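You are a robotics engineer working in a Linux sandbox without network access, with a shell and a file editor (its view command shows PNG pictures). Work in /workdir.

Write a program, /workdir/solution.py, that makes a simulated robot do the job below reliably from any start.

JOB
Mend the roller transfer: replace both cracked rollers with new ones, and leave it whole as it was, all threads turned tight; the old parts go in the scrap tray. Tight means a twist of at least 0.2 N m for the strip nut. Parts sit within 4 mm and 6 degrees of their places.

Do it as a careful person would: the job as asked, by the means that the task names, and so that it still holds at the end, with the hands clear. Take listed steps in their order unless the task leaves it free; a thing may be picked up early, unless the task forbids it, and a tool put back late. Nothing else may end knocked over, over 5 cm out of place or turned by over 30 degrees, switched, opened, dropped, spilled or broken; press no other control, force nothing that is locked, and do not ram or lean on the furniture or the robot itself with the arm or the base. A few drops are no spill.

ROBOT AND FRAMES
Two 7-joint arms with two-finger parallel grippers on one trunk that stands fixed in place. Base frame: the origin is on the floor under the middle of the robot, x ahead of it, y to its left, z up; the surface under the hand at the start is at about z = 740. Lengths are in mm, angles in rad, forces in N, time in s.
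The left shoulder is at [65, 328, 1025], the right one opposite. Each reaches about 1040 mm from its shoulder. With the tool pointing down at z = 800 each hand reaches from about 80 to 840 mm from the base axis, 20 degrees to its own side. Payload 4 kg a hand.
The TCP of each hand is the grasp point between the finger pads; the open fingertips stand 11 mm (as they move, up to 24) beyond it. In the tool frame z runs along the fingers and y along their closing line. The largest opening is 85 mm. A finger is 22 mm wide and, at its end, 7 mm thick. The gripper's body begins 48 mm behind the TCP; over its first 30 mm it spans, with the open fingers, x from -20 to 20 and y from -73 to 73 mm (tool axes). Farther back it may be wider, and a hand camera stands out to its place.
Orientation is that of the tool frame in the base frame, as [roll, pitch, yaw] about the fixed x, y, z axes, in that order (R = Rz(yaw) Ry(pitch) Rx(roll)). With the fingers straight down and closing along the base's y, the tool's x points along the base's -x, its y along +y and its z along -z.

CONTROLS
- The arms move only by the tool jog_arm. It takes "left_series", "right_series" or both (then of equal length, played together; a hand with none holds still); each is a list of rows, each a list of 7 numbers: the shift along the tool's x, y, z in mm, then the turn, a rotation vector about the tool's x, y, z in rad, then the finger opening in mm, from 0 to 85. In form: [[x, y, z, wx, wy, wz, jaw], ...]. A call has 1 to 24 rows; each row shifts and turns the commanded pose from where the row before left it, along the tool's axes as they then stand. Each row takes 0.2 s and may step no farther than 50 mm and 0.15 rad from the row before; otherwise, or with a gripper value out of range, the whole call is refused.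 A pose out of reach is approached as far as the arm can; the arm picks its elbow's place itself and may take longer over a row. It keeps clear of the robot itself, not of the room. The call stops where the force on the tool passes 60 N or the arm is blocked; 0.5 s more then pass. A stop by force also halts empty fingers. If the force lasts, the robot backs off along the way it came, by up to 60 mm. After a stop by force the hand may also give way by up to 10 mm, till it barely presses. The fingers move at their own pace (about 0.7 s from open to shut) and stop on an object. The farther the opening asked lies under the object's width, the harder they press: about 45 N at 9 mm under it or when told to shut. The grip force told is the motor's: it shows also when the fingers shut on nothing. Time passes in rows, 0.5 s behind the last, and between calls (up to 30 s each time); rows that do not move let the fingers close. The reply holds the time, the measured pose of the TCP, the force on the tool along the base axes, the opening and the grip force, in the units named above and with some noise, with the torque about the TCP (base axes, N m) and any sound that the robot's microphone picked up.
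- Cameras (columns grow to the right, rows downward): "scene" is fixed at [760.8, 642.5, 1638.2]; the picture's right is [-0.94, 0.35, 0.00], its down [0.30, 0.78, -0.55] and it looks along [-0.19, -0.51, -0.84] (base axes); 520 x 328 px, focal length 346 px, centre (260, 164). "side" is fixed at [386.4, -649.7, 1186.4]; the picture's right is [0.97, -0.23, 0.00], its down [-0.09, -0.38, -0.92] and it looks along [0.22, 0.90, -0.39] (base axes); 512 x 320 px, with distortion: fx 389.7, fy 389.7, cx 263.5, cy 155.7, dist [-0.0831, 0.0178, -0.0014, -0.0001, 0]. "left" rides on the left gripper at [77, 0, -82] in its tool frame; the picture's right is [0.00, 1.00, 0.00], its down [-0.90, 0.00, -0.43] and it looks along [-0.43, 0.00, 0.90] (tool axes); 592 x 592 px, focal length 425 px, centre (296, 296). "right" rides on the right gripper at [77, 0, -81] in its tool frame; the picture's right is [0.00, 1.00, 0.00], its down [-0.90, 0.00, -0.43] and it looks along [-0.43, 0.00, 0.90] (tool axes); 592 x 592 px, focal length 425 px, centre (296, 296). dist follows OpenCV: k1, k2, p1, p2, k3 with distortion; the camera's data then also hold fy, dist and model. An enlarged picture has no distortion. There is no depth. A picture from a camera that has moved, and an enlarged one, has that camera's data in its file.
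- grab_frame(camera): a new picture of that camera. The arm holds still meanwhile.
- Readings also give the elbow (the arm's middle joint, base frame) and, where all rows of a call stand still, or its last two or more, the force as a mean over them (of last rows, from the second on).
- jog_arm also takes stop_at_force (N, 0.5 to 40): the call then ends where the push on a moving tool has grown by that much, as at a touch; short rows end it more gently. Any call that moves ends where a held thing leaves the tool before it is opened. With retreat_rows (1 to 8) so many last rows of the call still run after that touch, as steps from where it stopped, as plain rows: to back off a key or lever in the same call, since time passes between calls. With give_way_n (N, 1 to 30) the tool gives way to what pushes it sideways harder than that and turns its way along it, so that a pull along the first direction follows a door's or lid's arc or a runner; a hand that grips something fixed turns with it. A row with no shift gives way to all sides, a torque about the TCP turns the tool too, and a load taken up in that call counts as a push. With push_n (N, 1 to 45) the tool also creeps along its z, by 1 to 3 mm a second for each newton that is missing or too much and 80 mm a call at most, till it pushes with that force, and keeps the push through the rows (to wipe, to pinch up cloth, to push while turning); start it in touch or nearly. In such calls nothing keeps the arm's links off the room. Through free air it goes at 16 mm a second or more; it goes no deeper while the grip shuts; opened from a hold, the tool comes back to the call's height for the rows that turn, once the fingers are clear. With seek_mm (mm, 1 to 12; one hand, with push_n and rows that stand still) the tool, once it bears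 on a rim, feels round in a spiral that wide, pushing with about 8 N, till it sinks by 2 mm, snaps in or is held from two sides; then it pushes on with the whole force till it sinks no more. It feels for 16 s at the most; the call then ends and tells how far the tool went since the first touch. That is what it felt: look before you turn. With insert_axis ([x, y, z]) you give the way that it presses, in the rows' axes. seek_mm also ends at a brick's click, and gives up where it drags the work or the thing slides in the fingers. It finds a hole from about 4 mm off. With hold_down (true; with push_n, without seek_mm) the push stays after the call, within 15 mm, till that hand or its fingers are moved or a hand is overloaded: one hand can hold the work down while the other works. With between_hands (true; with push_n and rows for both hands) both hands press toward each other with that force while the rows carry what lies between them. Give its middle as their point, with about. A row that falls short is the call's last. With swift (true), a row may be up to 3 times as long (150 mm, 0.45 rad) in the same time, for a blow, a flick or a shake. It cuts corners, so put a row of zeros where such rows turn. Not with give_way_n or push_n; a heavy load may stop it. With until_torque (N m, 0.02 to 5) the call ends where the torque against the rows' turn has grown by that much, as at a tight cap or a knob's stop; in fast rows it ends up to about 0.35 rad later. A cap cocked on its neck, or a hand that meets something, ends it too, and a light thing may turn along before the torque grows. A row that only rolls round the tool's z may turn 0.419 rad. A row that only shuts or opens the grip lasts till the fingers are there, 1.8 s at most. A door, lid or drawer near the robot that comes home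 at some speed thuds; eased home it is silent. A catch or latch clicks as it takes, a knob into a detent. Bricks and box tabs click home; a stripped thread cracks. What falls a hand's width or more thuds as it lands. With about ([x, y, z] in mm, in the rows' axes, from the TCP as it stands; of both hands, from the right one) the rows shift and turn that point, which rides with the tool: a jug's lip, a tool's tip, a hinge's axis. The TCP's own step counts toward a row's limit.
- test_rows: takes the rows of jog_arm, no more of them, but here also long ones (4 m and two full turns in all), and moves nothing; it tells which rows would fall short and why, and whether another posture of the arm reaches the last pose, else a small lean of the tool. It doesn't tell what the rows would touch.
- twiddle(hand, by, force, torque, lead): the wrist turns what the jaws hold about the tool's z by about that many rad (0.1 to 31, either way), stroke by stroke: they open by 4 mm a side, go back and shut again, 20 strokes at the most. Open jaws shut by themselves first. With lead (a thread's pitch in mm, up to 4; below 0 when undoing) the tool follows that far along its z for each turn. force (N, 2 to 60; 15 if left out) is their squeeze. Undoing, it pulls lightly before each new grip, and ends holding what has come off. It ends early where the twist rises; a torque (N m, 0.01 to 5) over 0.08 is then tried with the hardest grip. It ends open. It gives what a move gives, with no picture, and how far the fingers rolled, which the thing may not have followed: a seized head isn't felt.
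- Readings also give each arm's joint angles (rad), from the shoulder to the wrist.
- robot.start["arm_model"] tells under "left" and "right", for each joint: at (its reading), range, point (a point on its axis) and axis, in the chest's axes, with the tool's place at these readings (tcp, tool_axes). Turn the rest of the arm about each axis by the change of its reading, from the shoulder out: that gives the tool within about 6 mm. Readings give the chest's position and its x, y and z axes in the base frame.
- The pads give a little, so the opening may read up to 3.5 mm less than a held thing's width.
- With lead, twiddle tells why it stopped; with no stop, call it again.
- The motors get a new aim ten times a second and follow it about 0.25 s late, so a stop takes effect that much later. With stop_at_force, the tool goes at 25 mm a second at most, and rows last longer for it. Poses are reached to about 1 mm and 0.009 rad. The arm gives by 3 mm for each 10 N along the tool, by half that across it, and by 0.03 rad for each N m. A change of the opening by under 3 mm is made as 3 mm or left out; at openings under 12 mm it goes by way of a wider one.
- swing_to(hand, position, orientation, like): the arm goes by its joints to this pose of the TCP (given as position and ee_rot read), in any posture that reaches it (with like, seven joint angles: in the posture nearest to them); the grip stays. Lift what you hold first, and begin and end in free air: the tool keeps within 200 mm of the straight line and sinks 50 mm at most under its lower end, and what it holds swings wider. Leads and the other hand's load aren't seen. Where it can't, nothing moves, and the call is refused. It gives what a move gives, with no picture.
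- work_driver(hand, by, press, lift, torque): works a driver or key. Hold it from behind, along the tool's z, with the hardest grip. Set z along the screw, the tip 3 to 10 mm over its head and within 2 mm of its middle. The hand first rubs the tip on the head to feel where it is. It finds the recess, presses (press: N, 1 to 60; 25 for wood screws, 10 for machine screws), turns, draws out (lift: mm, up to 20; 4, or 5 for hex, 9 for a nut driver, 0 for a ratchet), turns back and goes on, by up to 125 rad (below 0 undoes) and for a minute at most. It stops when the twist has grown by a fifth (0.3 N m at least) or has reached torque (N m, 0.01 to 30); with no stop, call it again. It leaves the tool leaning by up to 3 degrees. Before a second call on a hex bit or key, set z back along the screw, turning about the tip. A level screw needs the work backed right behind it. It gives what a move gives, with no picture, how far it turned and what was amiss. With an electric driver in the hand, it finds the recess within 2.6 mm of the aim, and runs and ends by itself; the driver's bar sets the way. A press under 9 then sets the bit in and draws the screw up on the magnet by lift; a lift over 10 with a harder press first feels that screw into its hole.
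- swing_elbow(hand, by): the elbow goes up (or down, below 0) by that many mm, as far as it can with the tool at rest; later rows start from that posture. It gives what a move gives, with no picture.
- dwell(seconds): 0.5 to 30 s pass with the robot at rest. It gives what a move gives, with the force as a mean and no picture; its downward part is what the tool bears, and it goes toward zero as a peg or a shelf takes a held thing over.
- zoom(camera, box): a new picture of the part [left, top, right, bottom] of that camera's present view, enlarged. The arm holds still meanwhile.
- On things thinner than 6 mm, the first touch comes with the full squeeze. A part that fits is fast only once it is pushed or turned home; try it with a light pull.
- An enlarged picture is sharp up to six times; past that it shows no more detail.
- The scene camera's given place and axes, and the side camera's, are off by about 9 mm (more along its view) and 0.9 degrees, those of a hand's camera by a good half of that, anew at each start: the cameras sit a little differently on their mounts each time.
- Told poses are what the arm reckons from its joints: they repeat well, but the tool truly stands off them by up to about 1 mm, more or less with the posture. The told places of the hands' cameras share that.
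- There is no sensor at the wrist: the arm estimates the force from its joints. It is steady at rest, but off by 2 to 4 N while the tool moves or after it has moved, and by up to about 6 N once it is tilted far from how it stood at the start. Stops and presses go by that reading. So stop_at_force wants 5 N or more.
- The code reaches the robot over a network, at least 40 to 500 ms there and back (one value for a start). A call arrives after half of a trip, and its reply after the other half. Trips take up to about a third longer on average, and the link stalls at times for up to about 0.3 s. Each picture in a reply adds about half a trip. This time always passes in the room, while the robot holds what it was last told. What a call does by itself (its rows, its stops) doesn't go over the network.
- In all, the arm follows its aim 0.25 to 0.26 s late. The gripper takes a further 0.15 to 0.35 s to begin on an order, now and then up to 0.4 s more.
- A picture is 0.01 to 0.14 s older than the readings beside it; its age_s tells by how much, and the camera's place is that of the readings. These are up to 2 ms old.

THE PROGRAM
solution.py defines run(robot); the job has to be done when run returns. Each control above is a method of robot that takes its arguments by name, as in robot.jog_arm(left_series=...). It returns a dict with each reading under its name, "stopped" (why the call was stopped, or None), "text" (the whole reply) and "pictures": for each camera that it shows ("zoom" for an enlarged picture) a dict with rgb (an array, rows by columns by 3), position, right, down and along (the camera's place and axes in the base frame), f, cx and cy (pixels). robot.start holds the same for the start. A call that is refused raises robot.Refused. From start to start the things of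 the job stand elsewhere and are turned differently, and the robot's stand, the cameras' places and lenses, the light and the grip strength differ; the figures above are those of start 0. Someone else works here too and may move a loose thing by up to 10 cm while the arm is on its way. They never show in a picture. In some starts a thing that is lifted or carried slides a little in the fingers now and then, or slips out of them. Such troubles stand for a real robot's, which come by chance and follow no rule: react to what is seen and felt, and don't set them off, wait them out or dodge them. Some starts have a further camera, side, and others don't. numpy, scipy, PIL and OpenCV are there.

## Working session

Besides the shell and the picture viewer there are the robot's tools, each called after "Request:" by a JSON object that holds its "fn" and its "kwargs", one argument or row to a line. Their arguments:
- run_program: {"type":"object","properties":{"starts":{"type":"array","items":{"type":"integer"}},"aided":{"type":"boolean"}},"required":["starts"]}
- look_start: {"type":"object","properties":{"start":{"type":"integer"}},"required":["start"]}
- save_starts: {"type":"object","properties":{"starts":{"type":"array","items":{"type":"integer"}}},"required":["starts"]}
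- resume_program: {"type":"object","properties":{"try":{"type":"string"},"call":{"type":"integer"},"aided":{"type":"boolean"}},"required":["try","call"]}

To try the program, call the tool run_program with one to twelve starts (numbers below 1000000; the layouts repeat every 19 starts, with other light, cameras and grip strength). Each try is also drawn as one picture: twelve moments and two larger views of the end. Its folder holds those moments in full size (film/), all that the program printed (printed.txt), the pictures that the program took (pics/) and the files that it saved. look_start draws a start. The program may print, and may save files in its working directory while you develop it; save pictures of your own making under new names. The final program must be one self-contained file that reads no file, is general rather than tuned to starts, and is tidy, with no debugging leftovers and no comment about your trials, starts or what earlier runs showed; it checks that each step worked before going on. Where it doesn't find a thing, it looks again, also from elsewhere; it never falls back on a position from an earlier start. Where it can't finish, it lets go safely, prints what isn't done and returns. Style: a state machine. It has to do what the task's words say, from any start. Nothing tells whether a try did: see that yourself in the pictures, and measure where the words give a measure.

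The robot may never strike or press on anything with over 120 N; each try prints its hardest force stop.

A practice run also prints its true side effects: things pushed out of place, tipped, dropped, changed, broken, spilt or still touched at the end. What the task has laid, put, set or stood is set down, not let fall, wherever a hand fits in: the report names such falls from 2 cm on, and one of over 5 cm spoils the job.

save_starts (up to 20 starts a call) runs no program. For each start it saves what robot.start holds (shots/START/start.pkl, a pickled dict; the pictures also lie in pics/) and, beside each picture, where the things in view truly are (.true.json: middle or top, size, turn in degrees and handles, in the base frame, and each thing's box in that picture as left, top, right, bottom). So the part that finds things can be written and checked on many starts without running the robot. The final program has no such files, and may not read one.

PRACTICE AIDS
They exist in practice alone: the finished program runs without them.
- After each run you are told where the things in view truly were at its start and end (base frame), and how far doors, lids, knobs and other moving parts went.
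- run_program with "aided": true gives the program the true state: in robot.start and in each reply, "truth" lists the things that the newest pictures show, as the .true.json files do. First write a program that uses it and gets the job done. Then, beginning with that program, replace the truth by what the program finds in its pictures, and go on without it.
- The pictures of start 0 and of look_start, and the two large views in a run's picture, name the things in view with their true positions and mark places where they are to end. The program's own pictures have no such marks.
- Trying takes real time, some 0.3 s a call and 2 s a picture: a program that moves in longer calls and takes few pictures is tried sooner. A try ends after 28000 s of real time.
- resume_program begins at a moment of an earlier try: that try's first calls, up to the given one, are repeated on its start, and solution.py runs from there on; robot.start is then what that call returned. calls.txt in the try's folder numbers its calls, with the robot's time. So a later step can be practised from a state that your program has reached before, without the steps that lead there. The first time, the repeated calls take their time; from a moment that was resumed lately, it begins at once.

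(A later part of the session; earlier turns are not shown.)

```bash
cd /workdir && cat src/e_arm.py
```

```text
# ---------------------------------------------------------------- an arm

class Arm:
    """One arm with its camera. The readings are shared by both arms."""

    def __init__(self, robot, side, readings):
        self.robot, self.side, self.readings = robot, side, readings
        base = robot.start['arm_model'][side]['point'][0]
        self.shoulder = np.array(robot.start['chest position']) + [base[0], base[1], 0]
        self.aim, self.jaw = self.pose, OPEN
        self.at_home = False
        self.part, self.hold = None, None   # what it holds, and that part's pose in the tool's axes
        self.transfer = None                # the transfer's pose as this arm measures it
        self.mount, self.gain = CAMERA_MOUNT, np.ones(3, np.float32)
        self.camera_offset = told_camera(robot.start['pictures'][side]).p - self.pose.at(CAMERA_MOUNT.p)

    # --- readings

    def read(self, name):
        return self.readings[f'{self.side}_{name}']

    @property
    def pose(self):
        return Pose(self.read('position'), Rotation.from_euler('xyz', self.read('ee_rot')).as_matrix())

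    def grips(self, kind):
        return 0.45 * kind.width < self.read('width') < kind.width + 5

    # --- reach

    def heading(self, point):
        return float(np.arctan2(point[1] - self.shoulder[1], point[0] - self.shoulder[0]))

    def to_wrist(self, tool):
        return tool.at([0, 0, -WRIST_LENGTH]) - self.shoulder

    def reaches(self, tool):
        """Whether the arm gets there with its elbow up and its wrist bent downward."""
        way = self.to_wrist(tool)
        span = np.linalg.norm(way)
        if not LEAST_SPAN < span < MOST_SPAN:
            return False
        across = unit(np.cross(UP, way))
        droop = np.arccos((span ** 2 + FOREARM ** 2 - UPPER_ARM ** 2) / (2 * span * FOREARM))
        forearm, fingers = rot(across * droop) @ unit(way), tool.R[:, 2]
        return np.cross(forearm, fingers) @ across > 0.05 and -0.37 < forearm @ fingers < 0.97

    def can_come_down_to(self, tool):
        turn = wrap(tool_yaw(tool.R) - self.heading(tool.p))
        return abs(turn) < 2.7 and self.reaches(tool) and self.reaches(tool.raised(85))

    def within_reach(self, tool):
        """The pose, shifted toward or away from the shoulder as far as it takes to reach it."""
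        way = self.to_wrist(tool) * [1, 1, 0]
        poses = [tool.moved(t * (500 * unit(way) - way)) for t in np.linspace(0, 1, 60)]
        return next(filter(self.reaches, poses), poses[-1])

    @property
    def cramped(self):
        """Whether the arm has drifted into a posture that leaves its joints little room."""
        joints = self.read('joint angles')
        return abs(joints[2]) > 1.5 or abs(joints[4]) > 2 or joints[5] < 0

    def facing(self, pose):
        """Of the two ways round to take a long part, the one with the camera away from the shoulder."""
        return pose if np.cos(pose.yaw - self.heading(pose.p)) >= 0 else pose.turned(np.pi)

    def lean_for(self, kind, poses):
        """A lean with which the hand holds a part at all these poses; None if there is none."""
        best = 0.3 if kind is STRIP else 0.   # it shows the camera the hole of a held strip
        for lean in sorted(np.arange(0, 0.66, 0.05), key=lambda lean: abs(lean - best)):
            if all(self.reaches(pose @ grasp(kind, lean)) for pose in poses):
                return float(lean)
        return None

    # --- motion

    def call(self, control, **arguments):
        reply = getattr(self.robot, control)(**arguments)
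        self.readings.update(reply)
        return reply

    def swing_home(self):
        """Goes aside, into the posture that leaves the wrist most room to turn."""
        outward = 0.4 * np.sign(self.shoulder[1])
        home = Pose(self.shoulder + rot(UP * outward) @ [320, 0, 20], tool_axes(outward, 0))
        if not self.at_home:
            self.call('swing_to', hand=self.side, position=home.p.tolist(), like=HOME_JOINTS,
                      orientation=Rotation.from_matrix(home.R).as_euler('xyz').tolist())
            self.aim, self.at_home = self.pose, True

    def play(self, steps, **options):
        """Runs steps of (pose, opening); tells whether they were stopped."""
        self.at_home = False
        for first in range(0, len(steps), 24):
            rows = []
            for pose, self.jaw in steps[first:first + 24]:
                twist = self.aim.twist_to(pose)
                twist = np.r_[twist[:3].round(1), twist[3:].round(3)]
                rows.append([*twist.tolist(), float(self.jaw)])
                self.aim = self.aim.nudged(twist)
            stopped = self.call('jog_arm', **{f'{self.side}_series': rows}, **options)['stopped']
            if stopped:
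                self.aim = self.pose
            if self.part and not self.grips(self.part.kind):
                part = self.forget()
                raise Trouble(f'the {part} has slipped out of the fingers')
            if stopped:
                return True
        return False

    def line(self, start, goal, step=45., turn=0.14):
        """Poses along a straight line; the wrist turns the way round that keeps it in its range."""
        yaws = [self.heading(end.p) + wrap(tool_yaw(end.R) - self.heading(end.p)) for end in (start, goal)]
        tilts = [rot(-UP * yaw) @ end.R for yaw, end in zip(yaws, (start, goal))]
        tilting = rotvec(tilts[1] @ tilts[0].T)
        count = int(max(np.linalg.norm(goal.p - start.p) / step,
                        np.hypot(yaws[1] - yaws[0], np.linalg.norm(tilting)) / turn)) + 1
        return [Pose(start.p + t * (goal.p - start.p),
                     rot(UP * (yaws[0] + t * (yaws[1] - yaws[0]))) @ rot(t * tilting) @ tilts[0])
                for t in np.arange(1, count + 1) / count]

    def move(self, *goals, jaw=None, step=45.):
        """Goes through free air, with a pause at each corner; a hand that falls short tries once more."""
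        for corners in (goals, goals[-1:]):
            poses = []
            for goal in corners:
                poses += poses[-1:] + self.line(poses[-1] if poses else self.aim, goal, step)
            stopped = self.play([(pose, self.jaw if jaw is None else jaw) for pose in poses])
            if not stopped and np.linalg.norm(self.pose.p - self.aim.p) < 8:
                return
            self.aim = self.pose
            if stopped or np.linalg.norm(self.read('ft_force')) > 10:
                break
        raise Trouble(f'the {self.side} hand did not get where it was sent')

    def travel(self, goal, clear, jaw=None):
        """Goes to a pose, crossing with the TCP no lower than clear."""
        corners = [end.at_height(clear) for end in (self.aim, goal) if end.p[2] < clear - 1]
        self.move(*corners, goal, jaw=jaw, step=30. if self.part else 45.)

    def settle(self, goal):
        """Closes in on a pose more finely than one move does."""
        self.move(goal)
        for _ in range(4):
            miss = self.pose.twist_to(goal)
            if np.linalg.norm(miss[:2]) < 0.3 and np.linalg.norm(miss[3:]) < 0.004:
                break
            self.move(self.aim.nudged(0.7 * miss))
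        self.aim = self.pose

    def feel(self, rise, force=7.):
        """Goes straight down (or up) slowly; tells whether it met something."""
        goal = self.aim.raised(rise)
        for _ in range(3):
            before = self.pose.p[2]
            steps = [(pose, self.jaw) for pose in self.line(self.aim, goal, 3.)]
            if not self.play(steps, stop_at_force=force):
                return False
            if abs(self.pose.p[2] - before) < 1 or abs(self.pose.p[2] - goal.p[2]) < 6:
                break
        return True

    def spin(self, start, about, angle, step):
        """Poses that follow a nut on its thread."""
        count = int(abs(angle) / step) + 1
        return [start.turned(angle * t, about).raised(THREAD_LEAD * angle * t / (2 * np.pi))
                for t in np.arange(1, count + 1) / count]

    # --- the grip

    def set_jaw(self, opening):
        self.play([(self.aim, opening)])

    def note_hold(self, part, hold):
        self.part, self.hold, part.state = part, hold, 'held'

    def forget(self):
        """Notes where the held part is as the hand parts with it."""
        part, self.part = self.part, None
        pose = self.pose @ self.hold
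        part.pose, part.state = level(pose.p, pose.yaw), 'lost'
        return part

    def tool_for(self, pose):
        """The tool's pose that puts the held part at this one."""
        return pose @ self.hold.inverse()

    # --- pictures

    def view_of(self, picture):
        tool = told_camera(picture).moved(-self.camera_offset) @ CAMERA_MOUNT.inverse()
        return View(picture, tool, self.mount, self.read('width'), self.gain)

    def look(self):
        return self.view_of(self.robot.grab_frame(camera=self.side)['pictures'][self.side])

    def zoom(self, view, point, radius):
        """An enlarged picture of what lies round a point of the present view."""
        size = view.rgb.shape[0]
        half = int(np.clip(radius * view.f / view.camera.local(point)[2], size / 12, size / 3))
        u, v = np.clip(view.project(point), half, size - half).astype(int).tolist()
        reply = self.robot.zoom(camera=self.side, box=[u - half, v - half, u + half, v + half])
        return self.view_of(reply['pictures']['zoom'])

    def viewpoint(self, point, distance, yaw, lean):
        """A pose that shows a point over the fingers, a little above the picture's middle."""
        axes = tool_axes(yaw, lean)
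        return self.within_reach(Pose(point - axes @ self.mount.at(distance * unit(np.array([0, -0.15, 1]))), axes))

    def measure_hold(self):
        """Sees how the held part sits in the fingers; tells whether it could."""
        kind, view = self.part.kind, self.look()
        expected = view.tool @ self.hold
        shifts = [(x, 0, z, 0, pitch, 0) for pitch in (0, 0.15, -0.15) for x in (0, 4, -4, 9, -9) for z in (0, -4)]
        guesses = [expected.nudged(shift) for shift in shifts]
        if kind is NUT:
            guesses = [pose.turned(yaw) for pose in guesses for yaw in (0, 0.26)]
        sigma = [5, 0.7, 3, 1e-4, 0.1, 0.2 if kind is NUT else 0.01]
        found = best_fit([view], guesses, kind.model, kind.colour, sigma, good=0.85)
        if found.support < 0.5:
            return False
        if kind in (NUT, STRIP):
            view = self.zoom(view, found.pose.at([0 if kind is NUT else 14, 0, 3]), 24)
            sigma = [2, 0.7, 2, 1e-4, 0.05, 0.1] if kind is NUT else [2, 0.7, 2, 1e-4, 1e-3, 1e-3]
            closer = fit([view], found.pose, kind.model, kind.colour, sigma, (10, 6, 3, 2, 2))
            found = closer if closer.support > 0.5 else found
        if kind is NUT:
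            found = Fit(found.pose.nudged([0, 0, 0, 0, 0, -expected.twist_to(found.pose)[5]]), found.support)
        self.hold = view.tool.inverse() @ found.pose
        return True
```

```bash
cd /workdir && sed -n 1,380p src/f_job.py
```

```text
# ---------------------------------------------------------------- the job

def search_pattern(yaw):
    """Offsets (x, y, yaw) to try round a stud, the nearest first."""
    offsets = [(0, 0, 0)] + [(0, 0, turn * yaw) for turn in (1, -1, 2, -2) if yaw]
    for radius, count in ((1.5, 6), (3., 10)):
        offsets += [(radius * np.cos(a), radius * np.sin(a), 0) for a in np.arange(count) * 2 * np.pi / count]
    return offsets


# From how far over its seat a part is lowered, and the offsets to try where it meets something.
INSERTION = {NUT: (11, search_pattern(0)),
             STRIP: (29, search_pattern(0.012)),
             ROLLER: (24, [(0, 0, 0), (1.5, 0, 0), (-1.5, 0, 0), (0, 2, 0), (0, -2, 0)])}


class Job:
    """The state machine. Each state does one step and returns the state that follows."""

    MOST_STEPS = 400
    TRIES = 8        # for one step on one part
    CARRY_Z = 88.    # over the table: the middle of a carried part
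    DRAG = 22.       # how far a part is drawn at a time
    CLEAR_Z = 125.   # over the table: the TCP of an empty hand on its way

    def __init__(self, robot):
        self.robot = robot
        readings = dict(robot.start)
        self.arms = [Arm(robot, side, readings) for side in ('left', 'right')]
        self.arm, self.part = None, None        # the arm at work, and the part it works on
        self.table, self.transfer = TABLE_GUESS, None
        self.tray, self.lane = None, None       # the scrap tray, and the best place in it
        self.front, self.clutter = None, None   # a plan of the table in front of the transfer, and what lies there
        sides = (-STRIP_X, STRIP_X)
        self.nuts = [Part(NUT, level([x, 0, NUT_Z]), 'seated') for x in sides]
        self.strips = [Part(STRIP, level([x, 0, STRIP_Z], np.pi / 2), 'seated') for x in sides]
        self.cracked, self.rollers = [], []

    @property
    def parts(self):
        return self.nuts + self.strips + self.cracked + self.rollers

    def run(self):
        state, failures = self.go_home, Counter()
        for _ in range(self.MOST_STEPS):
            try:
                state = state()
            except (Trouble, self.robot.Refused) as trouble:
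                print(f'{state.__name__}: {trouble}')
                failures[state.__name__, self.part] += 1
                state = self.back_off if max(failures.values()) < self.TRIES else None
            if state is None:
                break
        self.finish()

    def finish(self):
        """Sets down what may still be held, clears the hands and says how things stand."""
        try:
            if self.arm and self.arm.part:
                self.arm.feel(self.table - self.arm.pose.p[2])
                self.release(self.arm)
            self.back_off()
            self.use(None)
        except (Trouble, self.robot.Refused) as trouble:
            print(f'finish: {trouble}')
        done = {NUT: 'tight', STRIP: 'seated', ROLLER: 'seated', CRACKED: 'scrapped'}
        undone = [f'the {part} is {part.state}' for part in self.parts if part.state != done[part.kind]]
        if not self.cracked:
            print('Not done: no roller has been replaced.')
        else:
            print('Not done: ' + ', '.join(undone) + '.' if undone else 'The transfer is mended.')

    # --- states: getting ready, and choosing what to do

    def go_home(self):
        for arm in self.arms:
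            arm.swing_home()
        return self.choose_step

    def choose_step(self):
        """Picks the next part to work on, and what to do with it."""
        self.part = None
        if self.transfer is None:
            return self.find_the_transfer
        if not all(arm.transfer for arm in self.arms):
            return self.calibrate
        if self.tray is None:
            return self.find_the_tray
        steps = [(self.look_for_part, self.parts, ['lost'])]
        if (any(part.state != 'scrapped' for part in self.cracked)
                or any(part.state != 'seated' for part in self.rollers)
                or any(part.state == 'buried' for part in self.nuts)):
            steps += [(self.take_off_nut, self.nuts, ['seated', 'tight']),
                      (self.take_out, self.strips + self.cracked, ['seated']),
                      (self.fetch, self.cracked, ['lying']),
                      (self.uncover, self.nuts, ['buried'])]
        steps += [(self.fetch, self.rollers + self.strips[::-1], ['lying']),
                  (self.grip_nut, self.nuts, ['seated']),
                  (self.fetch, self.nuts[::-1], ['lying'])]
        for step, parts, states in steps:
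            self.part = next((part for part in parts if part.state in states), None)
            if self.part:
                return step
        return self.inspect

    def back_off(self):
        """After trouble: lays down what is held, or lifts the empty hand clear."""
        arm = self.arm
        if arm and arm.part:
            return self.park
        if self.part:
            self.part.state = 'lost'
        if arm and arm.pose.p[2] < self.table + self.CLEAR_Z - 5:
            if arm.jaw == 0:
                arm.set_jaw(min(arm.read('width') + 10, OPEN))
            arm.feel(self.table + self.CLEAR_Z - arm.pose.p[2], 15)
        return self.choose_step

    def find_the_transfer(self):
        self.transfer = self.search_for(np.array([600., 0., 0.]), spot_transfer, measure_transfer)
        if self.transfer is None:
            raise Trouble('the transfer is not to be seen')
        return self.choose_step

    def calibrate(self):
        """Calibrates a hand's camera on the transfer, and sees which rollers are cracked."""
        arm = self.use(next(arm for arm in [self.arm] + self.arms if arm.transfer is None))
        view = self.calibrate_camera(arm)
        seats = [level([0, y, ROLLER_Z]) for y in SLOTS_Y]
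        cracked = [seat for seat in seats if slot_colour(view, arm.transfer @ seat) == 'wood']
        if len(cracked) == 2:
            self.cracked = [Part(CRACKED, seat, 'seated') for seat in cracked]
            self.rollers = [Part(ROLLER, seat, 'lost' if seat in cracked else 'seated') for seat in seats]
        elif not self.cracked:
            arm.transfer = None
            raise Trouble('it is not plain which two rollers are cracked')
        for part in self.parts:
            part.pose = self.transfer @ part.seat if part.state == 'seated' else None
        return self.choose_step

    def find_the_tray(self):
        self.locate_tray()
        return self.choose_step

    def look_for_part(self):
        """Sees what has become of a part."""
        part = self.part
        if part.kind is CRACKED and self.locate_tray() > sum(other.state == 'scrapped' for other in self.cracked):
            part.state = 'scrapped'
        elif not self.locate(part, self.arm if part.pose else None):
            if part.kind is not NUT or not self.over_transfer(part.pose.p, 40):
                raise Trouble(f'the {part} is not to be seen')
            part.state = 'buried'
        elif self.on_seat(part):
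            part.state = 'seated'
        elif self.over_transfer(part.pose.p, 25):
            return self.lay_right
        else:
            part.state = 'lying'
        return self.choose_step

    def inspect(self):
        """A last look at the rollers; the strips and nuts were each seen in their places."""
        view = self.overview(self.transfer.p, self.arm)
        self.part = next((part for part in self.rollers
                          if slot_colour(view, self.arm.transfer @ part.seat) != 'white'), None)
        if self.part:
            raise Trouble(f'the {self.part} does not show in its slot')
        return None

    # --- states: taking a part

    def take_off_nut(self):
        part, arm = self.part, self.worker(self.part)
        self.survey_front(arm)
        seat = self.seat_of(arm, part)
        lean, stroke = self.plan_strokes(arm, seat)
        grip = plain_grip(NUT, level(seat.p, arm.heading(seat.p) - stroke / 2).at_height(part.pose.p[2]), lean)
        self.reach_round(arm, NUT, grip)
        for _ in range(int((THREAD_TURNS + 3) * 2 * np.pi / stroke)):
            poses = arm.spin(arm.aim, seat.p, stroke, 0.44)
            end = poses[-1]
            if arm.play([(pose, 0) for pose in poses + [end, end.raised(5)]], swift=True):
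                raise Trouble(f'the {part} does not turn')
            if arm.pose.p[2] > end.p[2] + 2:
                arm.move(end)
                on_stud = arm.pose
                arm.note_hold(part, grasp(NUT, lean).inverse())
                if not arm.feel(14, 12):
                    self.note_seat(arm, on_stud)
                    return self.park
                arm.forget()
            self.turn_back(arm, end, end.turned(-stroke, seat.p), seat.p, -stroke)
        raise Trouble(f'the {part} does not come off')

    def take_out(self):
        """Lifts a strip or a roller out of its seat."""
        part = self.part
        if part.kind is CRACKED:
            self.locate_tray()
        else:
            self.survey_front(self.worker(part))
        arm = self.worker(part)
        pose = arm.facing(arm.transfer @ part.seat)
        lean = self.lean(arm, part.kind, [pose] + self.goals(arm, part))
        if lean is None:
            return self.lay_right
        gripped = self.take(arm, plain_grip(part.kind, pose, lean))
        if part.kind is STRIP:
            self.note_seat(arm, gripped)
        else:
            for nut in self.nuts:
                nut.state = 'lost' if nut.state == 'buried' else nut.state
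        return self.scrap if part.kind is CRACKED else self.park

    def uncover(self):
        """Turns to the roller that lies nearest over a buried nut."""
        nut = self.part
        seated = [part for part in self.rollers if part.state == 'seated']
        if not seated:
            raise Trouble(f'the {nut} is not to be had')
        self.part = min(seated, key=lambda part: spacing(part.pose.p, nut.pose.p))
        return self.take_out

    def fetch(self):
        """Takes a lying part in a grip that will also do where it is to go."""
        part, kind = self.part, self.part.kind
        if kind is CRACKED:
            self.locate_tray()
        if not self.locate(part, self.worker(part)):
            raise Trouble(f'the {part} is not to be seen')
        arm = self.worker(part)
        pose = self.frame(arm, kind, part.pose)
        lean = self.lean(arm, kind, [pose] + self.goals(arm, part))
        if lean is None or not part.upright:
            return self.lay_right
        grip = plain_grip(kind, pose, lean)
        if part.misses(grip.tool) > 1 or self.relief().shortfall(grip.tool, kind.width, grip.opening) > 2:
            return self.lay_right
        self.take(arm, grip)
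        return self.scrap if kind is CRACKED else self.insert

    def lay_right(self):
        """Takes a part that lies awkwardly, in the best grip that there is room for."""
        part, kind, relief = self.part, self.part.kind, self.relief()
        choices = []
        for grip, cost in righting_grips(kind, part.pose):
            shortfall = relief.shortfall(grip.tool, kind.width, grip.opening)
            cost += 0.05 * shortfall + 0.5 * part.misses(grip.tool)
            choices += [(cost + spacing(arm.shoulder, part.pose.p) / 2000, arm, grip, shortfall)
                        for arm in self.arms if shortfall < kind.tip + 2.5 and arm.can_come_down_to(grip.tool)]
        if not choices:
            return self.drag_clear
        _, arm, grip, shortfall = min(choices, key=lambda choice: choice[0])
        self.survey_front(arm)
        self.take(arm, grip, shortfall)
        arm.move(arm.aim.raised(self.CARRY_Z - 29), step=20)
        return self.park

    def drag_clear(self):
        """Makes room round a part: the shut fingertips press on its back and draw it away from what is near."""
        part, relief = self.part, self.relief()
        if part.kind is NUT and self.over_transfer(part.pose.p, -15) and self.covering(part):
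            part.state = 'buried'
            return self.choose_step
        shift = min((rot(UP * yaw)[:, 0] * self.DRAG for yaw in np.arange(16) * np.pi / 8),
                    key=lambda shift: sum(relief.crowding(part.kind, part.pose.moved(t * shift)) for t in (0.5, 1)))
        back, heading = part.pose.p + UP * part.kind.rest, np.arctan2(shift[1], shift[0])
        choices = []
        for turn, lean in product(range(4), (0, 0.3, -0.3)):
            tool = Pose(back, tool_axes(heading + turn * np.pi / 2, lean)).nudged([0, 0, -FINGER_REACH, 0, 0, 0])
            shortfall = max(relief.shortfall(tool.moved(t * shift), 0, 0) for t in (0, 0.5, 1))
            choices += [(shortfall + 3 * abs(lean) + turn % 2 + spacing(arm.shoulder, back) / 500, arm, tool)
                        for arm in self.arms if shortfall < 3 and not part.misses(tool) and arm.can_come_down_to(tool)]
        if not choices:
            raise Trouble(f'there is no room for the fingers round the {part}')
        _, arm, tool = min(choices, key=lambda choice: choice[0])
        part.bad_grips.append(tool)
        self.use(arm).travel(tool.raised(20), self.table + self.CLEAR_Z, jaw=0)
        if not arm.feel(-25):
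            raise Trouble(f'the fingertips did not meet the {part}')
        pressed = arm.aim.raised(-2)
        arm.play([(pose, 0) for pose in arm.line(pressed, pressed.moved(shift), 3.)], stop_at_force=15)
        arm.move(arm.aim.raised(20))
        part.state = 'lost'
        return self.choose_step

    # --- states: putting the held part somewhere

    def park(self):
        """Lays the held part on the table in front of the transfer."""
        place = self.free_place(self.arm)
        try:
            self.set_down(self.arm, place, slack=10)
        except Trouble:
            self.clutter |= np.linalg.norm(place.local(self.front.points), axis=-1) < 20
            raise
        self.part.state = 'lying'
        return self.choose_step

    def scrap(self):
        arm = self.arm
        for _ in range(3):
            self.carry(arm, arm.facing(self.lane).at_height(self.table + self.CARRY_Z))
            seen = measure_tray(arm.look(), self.tray, least=0.45)
            if seen and spacing(seen.p, self.tray.p) < 6:
                self.set_down(arm, arm.facing(self.lane), slack=30)
                return self.look_for_part
            self.locate_tray(arm)
        raise Trouble('the scrap tray does not stay where it was seen')

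    def insert(self):
        """Lowers the held part into its seat; where it meets something, tries a little aside."""
        arm, part = self.arm, self.part
        seat, (above, offsets) = self.goals(arm, part)[0], INSERTION[part.kind]
        self.carry(arm, seat.raised(above + 4))
        for x, y, yaw in offsets:
            arm.measure_hold()
            arm.settle(arm.tool_for(seat.nudged([x, y, above, 0, 0, yaw])))
            if self.lower(arm, seat) > 4.2:
                arm.move(arm.tool_for(seat.raised(above + 4)), step=10)
            elif part.kind is NUT:
                arm.forget()
                return self.screw_on
            else:
                self.release(arm)
                return self.look_for_part
        raise Trouble(f'the {part} does not go into its place')

    def grip_nut(self):
        """Takes hold of a nut that sits loose on its stud."""
        part, arm = self.part, self.worker(self.part)
        lean, stroke = self.plan_strokes(arm, self.seat_of(arm, part))
        part.pose = self.goals(arm, part)[0].at_height(part.pose.p[2])
        self.reach_round(arm, NUT, plain_grip(NUT, part.pose, lean))
        return self.screw_on

    def screw_on(self):
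        """Turns the gripped nut, which sits on its stud, until it is tight."""
        arm, part = self.arm, self.part
        seat = self.seat_of(arm, part)
        lean, stroke = self.plan_strokes(arm, seat)
        nut, turned, stalled = level(part.pose.p, tool_yaw(arm.aim.R)), 0., False
        while not (stalled and self.tighten(arm, nut.p)):
            push = 1.5 if turned < 2.5 * np.pi and not stalled else 0.
            if stalled:
                stalled = False
            else:
                limit = {'until_torque': 0.3} if nut.p[2] < seat.p[2] + 3.5 else {}
                poses = arm.spin(arm.aim.raised(-push), nut.p, -stroke, 0.145)
                stalled = arm.play([(pose, 0) for pose in poses], **limit) or nut.p[2] < seat.p[2] + 0.1
            angle = (nut.yaw - tool_yaw(arm.aim.R) + 0.5) % (2 * np.pi) - 0.5
            turned += max(angle, 0.1)
            if turned > (THREAD_TURNS + 4) * 2 * np.pi:
                raise Trouble(f'the {part} does not get tight')
            nut = nut.at_height(max(nut.p[2] - THREAD_LEAD * angle / (2 * np.pi), seat.p[2]))
            self.turn_back(arm, arm.aim.raised(push), nut @ grasp(NUT, lean), nut.p, angle)
        arm.set_jaw(NUT.opening)
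        arm.move(arm.aim.raised(30))
        return self.check_nut

    def check_nut(self):
        """Looks whether the tight nut is down on its strip; if not, it comes off again."""
        part, seat = self.part, self.arm.transfer @ self.part.seat
        if not self.locate(part, self.arm) or not self.on_seat(part):
            raise Trouble(f'the {part} does not show on its stud')
        if part.pose.p[2] > seat.p[2] + 3.5:
            return self.take_off_nut
        part.state = 'tight'
        return self.choose_step

    # --- the hands

    def arm_for(self, point):
        return min(self.arms, key=lambda arm: spacing(arm.shoulder, point))

    def worker(self, part):
        """The arm that brings a part where it is to go."""
```

```bash
cd /workdir && sed -n 380,720p src/f_job.py
```

```text
        """The arm that brings a part where it is to go."""
        if part.kind is CRACKED:
            return self.arm_for(self.tray.p)
        return self.arm_for(part.pose.p if part.kind is ROLLER else self.transfer.at(part.seat.p))

    def use(self, arm):
        """Clears the other arm out of this one's way, and straightens out a cramped one."""
        last, self.arm = self.arm, arm
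        if last and not last.part and (last is not arm or last.cramped):
            if last.aim.p[2] < self.table + 200:
                last.travel(last.within_reach(last.aim.at_height(self.table + 200)), self.table + self.CLEAR_Z)
            last.swing_home()
        return arm

    def frame(self, arm, kind, pose):
        """The level pose by which an arm takes a part."""
        return arm.facing(level(pose.p, self.transfer.yaw if kind is NUT else pose.yaw))

    def goals(self, arm, part):
        """The poses that the hand has to bring a part to."""
        if part.kind is CRACKED:
            return [arm.facing(self.lane)]
        seat = self.seat_of(arm, part)
        if part.kind is NUT:
            return self.stroke_poses(arm, seat, self.plan_strokes(arm, seat)[1])
        return [arm.facing(seat)]

    def lean(self, arm, kind, poses):
        carried = [pose.at_height(max(pose.p[2], self.table + self.CARRY_Z)) for pose in poses]
        return arm.lean_for(kind, poses + carried)

    # --- looking

    def calibrate_camera(self, arm):
        """Looks at the transfer from several sides; returns the view from straight above."""
        middle = self.transfer.at([0, 0, STRIP_Z])
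        views = []
        for turn, lean, distance in ((0, 0.45, 310), (1.3, 0.7, 270), (1.3, 0, 260), (0, 0, 250),
                                     (-1.3, 0, 260), (-1.3, 0.7, 270), (0, 0.45, 220)):
            pose = arm.viewpoint(middle, distance, arm.heading(middle) + turn, lean)
            arm.travel(pose, self.table + self.CLEAR_Z, jaw=OPEN)
            views.append(arm.look())
        sigma = [10, 10, 12, 1e-4, 1e-4, 0.05]
        rough = fit(views[:1], self.transfer, transfer_model, 'green', sigma, (24, 16, 8, 4, 2))
        found, mount = fit_mount(views, rough.pose, CAMERA_MOUNT)
        if found.support < 0.8:
            raise Trouble(f'the views of the {arm.side} camera do not agree')
        arm.mount, arm.transfer = mount, found.pose
        self.transfer, self.table = found.pose, found.pose.p[2]
        tops = self.transfer.at([[[x, y, ROLLER_Z + 13] for x in range(-40, 41, 5)] for y in SLOTS_Y])
        colours = np.median(views[0].colours(tops), 1)
        gain = 200 / np.median(colours[np.argsort(colours[:, 2])[3:]], 0)
        arm.gain = arm.gain * gain
        views[0].rgb *= gain
        return views[0]

    def overview(self, point, arm=None):
        """A view down on a point of the table, from high up."""
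        arm = self.use(arm or self.arm_for(point))
        pose = arm.viewpoint(np.array([point[0], point[1], self.table]), 380, 0, 0.3)
        arm.travel(pose, self.table + self.CLEAR_Z, jaw=None if arm.part else OPEN)
        return arm.look()

    def search(self, near, find, arm=None):
        """Looks the table over, beginning at a point, until find(view, point) gives something."""
        middle = near if self.transfer is None else self.transfer.p
        grid = [(middle[0] + x, middle[1] + y) for x in (20, -170) for y in (-480, -240, 0, 240, 480)]
        first = (np.clip(near[0], middle[0] - 170, middle[0] + 60), near[1])
        for x, y in [first] + sorted(grid, key=lambda point: spacing(point, near)):
            point = np.array([x, y, self.table])
            found = find(self.overview(point, arm), point)
            if found is not None:
                return found
        return None

    def search_for(self, near, spot_it, measure_it, arm=None):
        """Searches for a big thing, and measures it once it is in the middle of the view."""
        def find(view, point):
            for _ in range(3):
                rough = next(iter(spot_it(view, point)), None)
                if rough is None:
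                    break
                if spacing(rough.p, point) < 50:
                    return measure_it(view, rough)
                point = rough.p
                view = self.overview(point, arm)
            return None

        return self.search(near, find, arm)

    def beside_transfer(self, arm):
        """The table beyond the transfer's end, on an arm's side."""
        return self.transfer.p + [0, 300 * np.sign(arm.shoulder[1]), 0]

    def locate_tray(self, arm=None):
        """Finds the tray and the best place in it; returns how many rollers lie in it."""
        def measure(view, rough):
            pose = measure_tray(view, rough)
            return pose and (pose, *look_into_tray(view, pose))

        near = self.tray.p if self.tray else self.beside_transfer(self.arms[0])
        found = self.search_for(near, spot_tray, measure, arm)
        if found is None:
            raise Trouble('the scrap tray is not to be seen')
        self.tray, count, self.lane = found
        return count

    def is_another(self, view, part, pose):
        """Whether what a view shows at a pose is known to be another part."""
        if part.kind is CRACKED and (abs(self.tray.local(pose.p)[:2]) < [100, 70]).all():
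            return True
        others = [other.pose for other in self.placed_parts() if other.kind is part.kind]
        if part.kind is NUT:
            return any(spacing(other.p, slide_to_height(view, pose, other.p[2]).p) < 12 for other in others)
        return any(np.linalg.norm(other.p - pose.p) < 12 for other in others)

    def candidates(self, view, part, near, radius):
        """Rough poses of what may be the part, the likeliest first."""
        if part.kind is NUT:
            fits = [Fit(pose, 1.) for pose in spot_nuts(view, near, radius)]
        else:
            fits = [measure_bar([view], part.kind, rough, self.table)
                    for rough in spot_bars(view, part.kind, near, radius)]
        fits.sort(key=lambda found: (-min(found.support, 0.7), spacing(found.pose.p, near)))
        return [pose for pose, support in fits if support > 0.4 and not self.is_another(view, part, pose)]

    def close_view(self, arm, kind, frame, tilted):
        """A view of a part from just over it, or from one side."""
        hover = grasp(kind, 0.3).raised(125)
        poses = [frame @ Pose([0, 0, 0], rot([side * 0.55 * tilted, 0, 0])) @ hover for side in (1, -1)]
        pose = min(poses, key=lambda pose: abs(np.linalg.norm(arm.to_wrist(pose)) - 520))
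        arm.travel(arm.within_reach(pose), self.table + self.CLEAR_Z, jaw=OPEN)
        return arm.look()

    def look_closely(self, part, guess, arm=None):
        """Measures a part from above and from one side, near where it is thought to lie; None if it is not there."""
        kind = part.kind
        for _ in range(3):
            arm = self.use(arm if arm and spacing(arm.shoulder, guess.p) < 800 else self.arm_for(guess.p))
            frame = self.frame(arm, kind, guess)
            first = self.close_view(arm, kind, frame, tilted=False)
            guess, support = (frame, 0.) if kind is NUT else measure_bar([first], kind, frame, self.table)
            if support < 0.75 or self.is_another(first, part, guess):
                guess = next(iter(self.candidates(first, part, frame.p, 200)), None)
            if guess is None:
                return None
            if spacing(guess.p, frame.p) < 20:
                break
        if kind is NUT:
            first = arm.zoom(first, guess.p, 24)
        found = measure_part([first], kind, guess, self.table)
        if kind is not NUT or found.support < 0.96:
            guess = found.pose if found.support > 0.5 else guess
            second = self.close_view(arm, kind, self.frame(arm, kind, guess), tilted=True)
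            second = arm.zoom(second, guess.p, 24) if kind is NUT else second
            both = measure_part([first, second], kind, guess, self.table)
            found = both if both.support > 0.5 or found.support < 0.8 else found
        return found.pose if found.support > 0.5 and not self.is_another(first, part, found.pose) else None

    def locate(self, part, arm):
        """Looks for a part where it was last, or else all over the table; tells whether it was found."""
        def find(view, point):
            roughs = self.candidates(view, part, point + UP * part.kind.rest, 320)[:2]
            return next(filter(None, (self.look_closely(part, rough) for rough in roughs)), None)

        pose, near = None, self.beside_transfer(self.arms[1])
        if part.pose:
            near = part.pose.p
            landed = min(near[2], self.relief().heights(near) + part.kind.rest)
            pose = self.look_closely(part, part.pose.at_height(landed), arm)
        pose = pose or self.search(near, find)
        if pose:
            part.pose = pose.at_height(max(pose.p[2], self.table + part.kind.rest))
        return pose is not None

    # --- what is known of the scene

    def placed_parts(self):
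        """The parts with a known place, but for the one that is worked on."""
        return [part for part in self.parts if part is not self.part and part.state not in ('lost', 'scrapped')]

    def relief(self):
        relief = Relief(self.table)
        relief.add_box(self.transfer.raised(PLATE_TOP), 84, 174)
        relief.add_box(self.tray.raised(TRAY_RIM), 100, 70)
        for x in (-STRIP_X, STRIP_X):
            relief.add_box(self.transfer @ level([x, 0, WALL_TOP]), 6, 148)
            for y, top in ((-133, DOWEL_TOP), (0, STUD_TOP), (133, DOWEL_TOP)):
                relief.add_box(self.transfer @ level([x, y, top]), 2, 2)
        for part in self.placed_parts():
            relief.add_part(part)
        return relief

    def over_transfer(self, point, margin):
        return (abs(self.transfer.local(point)[:2]) < np.array([80, 175]) + margin).all()

    def covering(self, nut):
        """Whether a seated roller lies over a nut, or close beside it."""
        return any(part.state == 'seated' and abs(part.pose.local(nut.pose.p)[1]) < 50 and part.pose.p[2] > nut.pose.p[2]
                   for part in self.cracked + self.rollers)

    def seat_of(self, arm, part):
        seat = arm.transfer @ part.seat
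        return seat if part.felt_seat is None else seat.moved((part.felt_seat - seat.p) * [1, 1, 0])

    def note_seat(self, arm, tool):
        """Keeps where the held part was while the tool stood at a pose and the part still sat on its stud."""
        if arm.measure_hold() and spacing((tool @ arm.hold).p, arm.transfer.at(arm.part.seat.p)) < 3:
            arm.part.felt_seat = (tool @ arm.hold).p

    def on_seat(self, part):
        """Whether a part was seen in its place, or a nut anywhere on its stud."""
        seat = self.arm.transfer @ part.seat
        x, y, z = seat.local(part.pose.p)
        if part.kind is NUT:
            return np.hypot(x, y) < 3 and -5 < z < 14 and part.pose.R[2, 2] > 0.97
        askew = np.linalg.norm(np.cross(part.pose.R[:, 0], seat.R[:, 0]))
        return np.hypot(x, y) < 4 and abs(z) < 4.5 and askew < 0.06 and part.upright

    def survey_front(self, arm):
        """Sees what lies on the table in front of the transfer, other than the part that is worked on."""
        middle = self.transfer.at([-170, 0, 0])
        self.front = Plan(self.overview(middle, arm), level(middle, self.transfer.yaw), 340)
        own = Relief(self.table)
        own.add_part(self.part, padding=12)
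        clutter = self.front.seen & ~self.front.mask('wood') & (own.heights(self.front.points) <= self.table)
        self.clutter = cv2.morphologyEx(clutter.astype(np.uint8), cv2.MORPH_OPEN, np.ones((3, 3))) > 0

    def free_place(self, arm):
        """Where the held part can lie in front of the transfer, with room for the hand."""
        kind, side, relief = self.part.kind, np.sign(self.part.seat.p[0]), self.relief()
        wanted = arm.transfer.at([-238, -45 * side, 0] if kind is NUT else [-165 + 20 * side, 0, 0])
        box = [(0, 0, kind.length + (25 if kind.model is roller_model else 12), kind.opening / 2 + 13)]
        taken = self.clutter | (relief.heights(self.front.points) > self.table)
        points = self.front.points.reshape(-1, 3) + UP * kind.rest

        def suits(tool):
            return (all(arm.can_come_down_to(tool.moved([x, 0, 0])) for x in (-10, 10))
                    and relief.shortfall(tool, kind.width, kind.width) < 8)

        choices = []
        for yaw in self.transfer.yaw + np.arange(4) * np.pi / 2:
            costs = (np.linalg.norm(self.front.points - wanted, axis=-1) + 20 * abs(wrap(yaw - arm.heading(wanted)))
                     + 2e4 * self.front.share(taken, box, yaw)
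                     + 1000 * (1 - self.front.share(self.front.seen, box, yaw))).ravel()
            cells = np.argsort(costs)[:12000:15]
            cell = next((cell for cell in cells if suits(arm.tool_for(level(points[cell], yaw)))), None)
            if cell is not None:
                choices.append((costs[cell], level(points[cell], yaw)))
        if not choices:
            raise Trouble(f'there is no place within reach for the {self.part}')
        return min(choices, key=lambda choice: choice[0])[1]

    # --- handling

    def reach_round(self, arm, kind, grip, shortfall=0.):
        """Brings the open fingers down round a part and shuts them."""
        self.use(arm).travel(grip.tool.raised(28), self.table + self.CLEAR_Z, jaw=grip.opening)
        if arm.feel(-28) and arm.pose.p[2] > grip.tool.p[2] + shortfall + 3:
            raise Trouble(f'the fingers met something on their way to the {kind.name}')
        arm.set_jaw(0)
        if not arm.grips(kind):
            raise Trouble(f'the fingers did not get hold of the {kind.name}')

    def take(self, arm, grip, shortfall=0.):
        """Grips the part and lifts it free; returns where the tool gripped it."""
        part = self.part
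        part.bad_grips.append(grip.tool)
        self.reach_round(arm, part.kind, grip, shortfall)
        gripped = arm.pose
        arm.note_hold(part, grip.tool.at_height(gripped.p[2]).inverse() @ grip.frame)
        if arm.feel(29, 25):
            arm.forget()
            raise Trouble(f'the {part} does not come free')
        part.bad_grips.clear()
        return gripped

    def carry(self, arm, pose):
        arm.travel(arm.tool_for(pose), arm.tool_for(pose.at_height(self.table + self.CARRY_Z)).p[2])

    def lower(self, arm, pose):
        """Lowers the held part till it touches; returns how far over a pose it stays."""
        arm.feel(pose.p[2] - 4 - (arm.pose @ arm.hold).p[2])
        return (arm.pose @ arm.hold).p[2] - pose.p[2]

    def release(self, arm):
        arm.forget()
        arm.set_jaw(arm.read('width') + 10)
        back = arm.aim.nudged([0, 0, -14, 0, 0, 0])
        arm.move(back, back.raised(20), step=10)

    def set_down(self, arm, pose, slack):
        self.carry(arm, pose.raised(slack + 14))
        if self.lower(arm, pose) > slack:
            arm.move(arm.aim.raised(20))
            raise Trouble(f'something is in the way under the {arm.part}')
        self.release(arm)

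    # --- turning a nut

    def stroke_poses(self, arm, seat, stroke):
        """A nut on top of its thread, at the start, in the middle and at the end of a stroke."""
        top = seat.p + UP * THREAD_LEAD * THREAD_TURNS
        return [level(top, arm.heading(top) + side * stroke / 2) for side in (1, 0, -1)]

    def plan_strokes(self, arm, seat):
        """The lean and the widest stroke with which an arm can turn a nut."""
        for stroke, most_lean in ((1.5 * np.pi, 0.01), (0.75 * np.pi, 0.31), (0.5 * np.pi, 1)):
            lean = self.lean(arm, NUT, self.stroke_poses(arm, seat, stroke))
            if lean is not None and lean < most_lean:
                return lean, stroke
        raise Trouble('a nut is out of reach')

    def turn_back(self, arm, end, start, about, angle):
        """Opens at a stroke's end, turns the empty fingers round the nut by an angle and shuts them at start."""
        poses = [start.turned(-angle * t, about) for t in np.linspace(1, 0, int(abs(angle) / 0.44) + 2)]
        poses = arm.line(end, poses[0]) + poses[1:] + [start]
        arm.play([(end, 0), (end, NUT.opening)] + [(pose, NUT.opening) for pose in poses] + [(start, 0)], swift=True)
        if not arm.grips(NUT):
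            raise Trouble('the fingers have lost the nut')

    def tighten(self, arm, about):
        """Turns the nut on in small steps. It is tight once its corners force the squeezing fingers apart."""
        widths, twists = [], []
        for _ in range(28):
            arm.play([(pose, 0) for pose in arm.spin(arm.aim, about, -0.05, 0.1)])
            widths.append(arm.read('width'))
            twists.append(arm.read('moment')[2])
            flats = min(widths[-8:])
            if flats < NUT_FLATS + 0.6 and widths[-1] > flats + 0.55 and max(twists[-3:]) > 0.3:
                return True
        return False


def run(robot):
    Job(robot).run()
```

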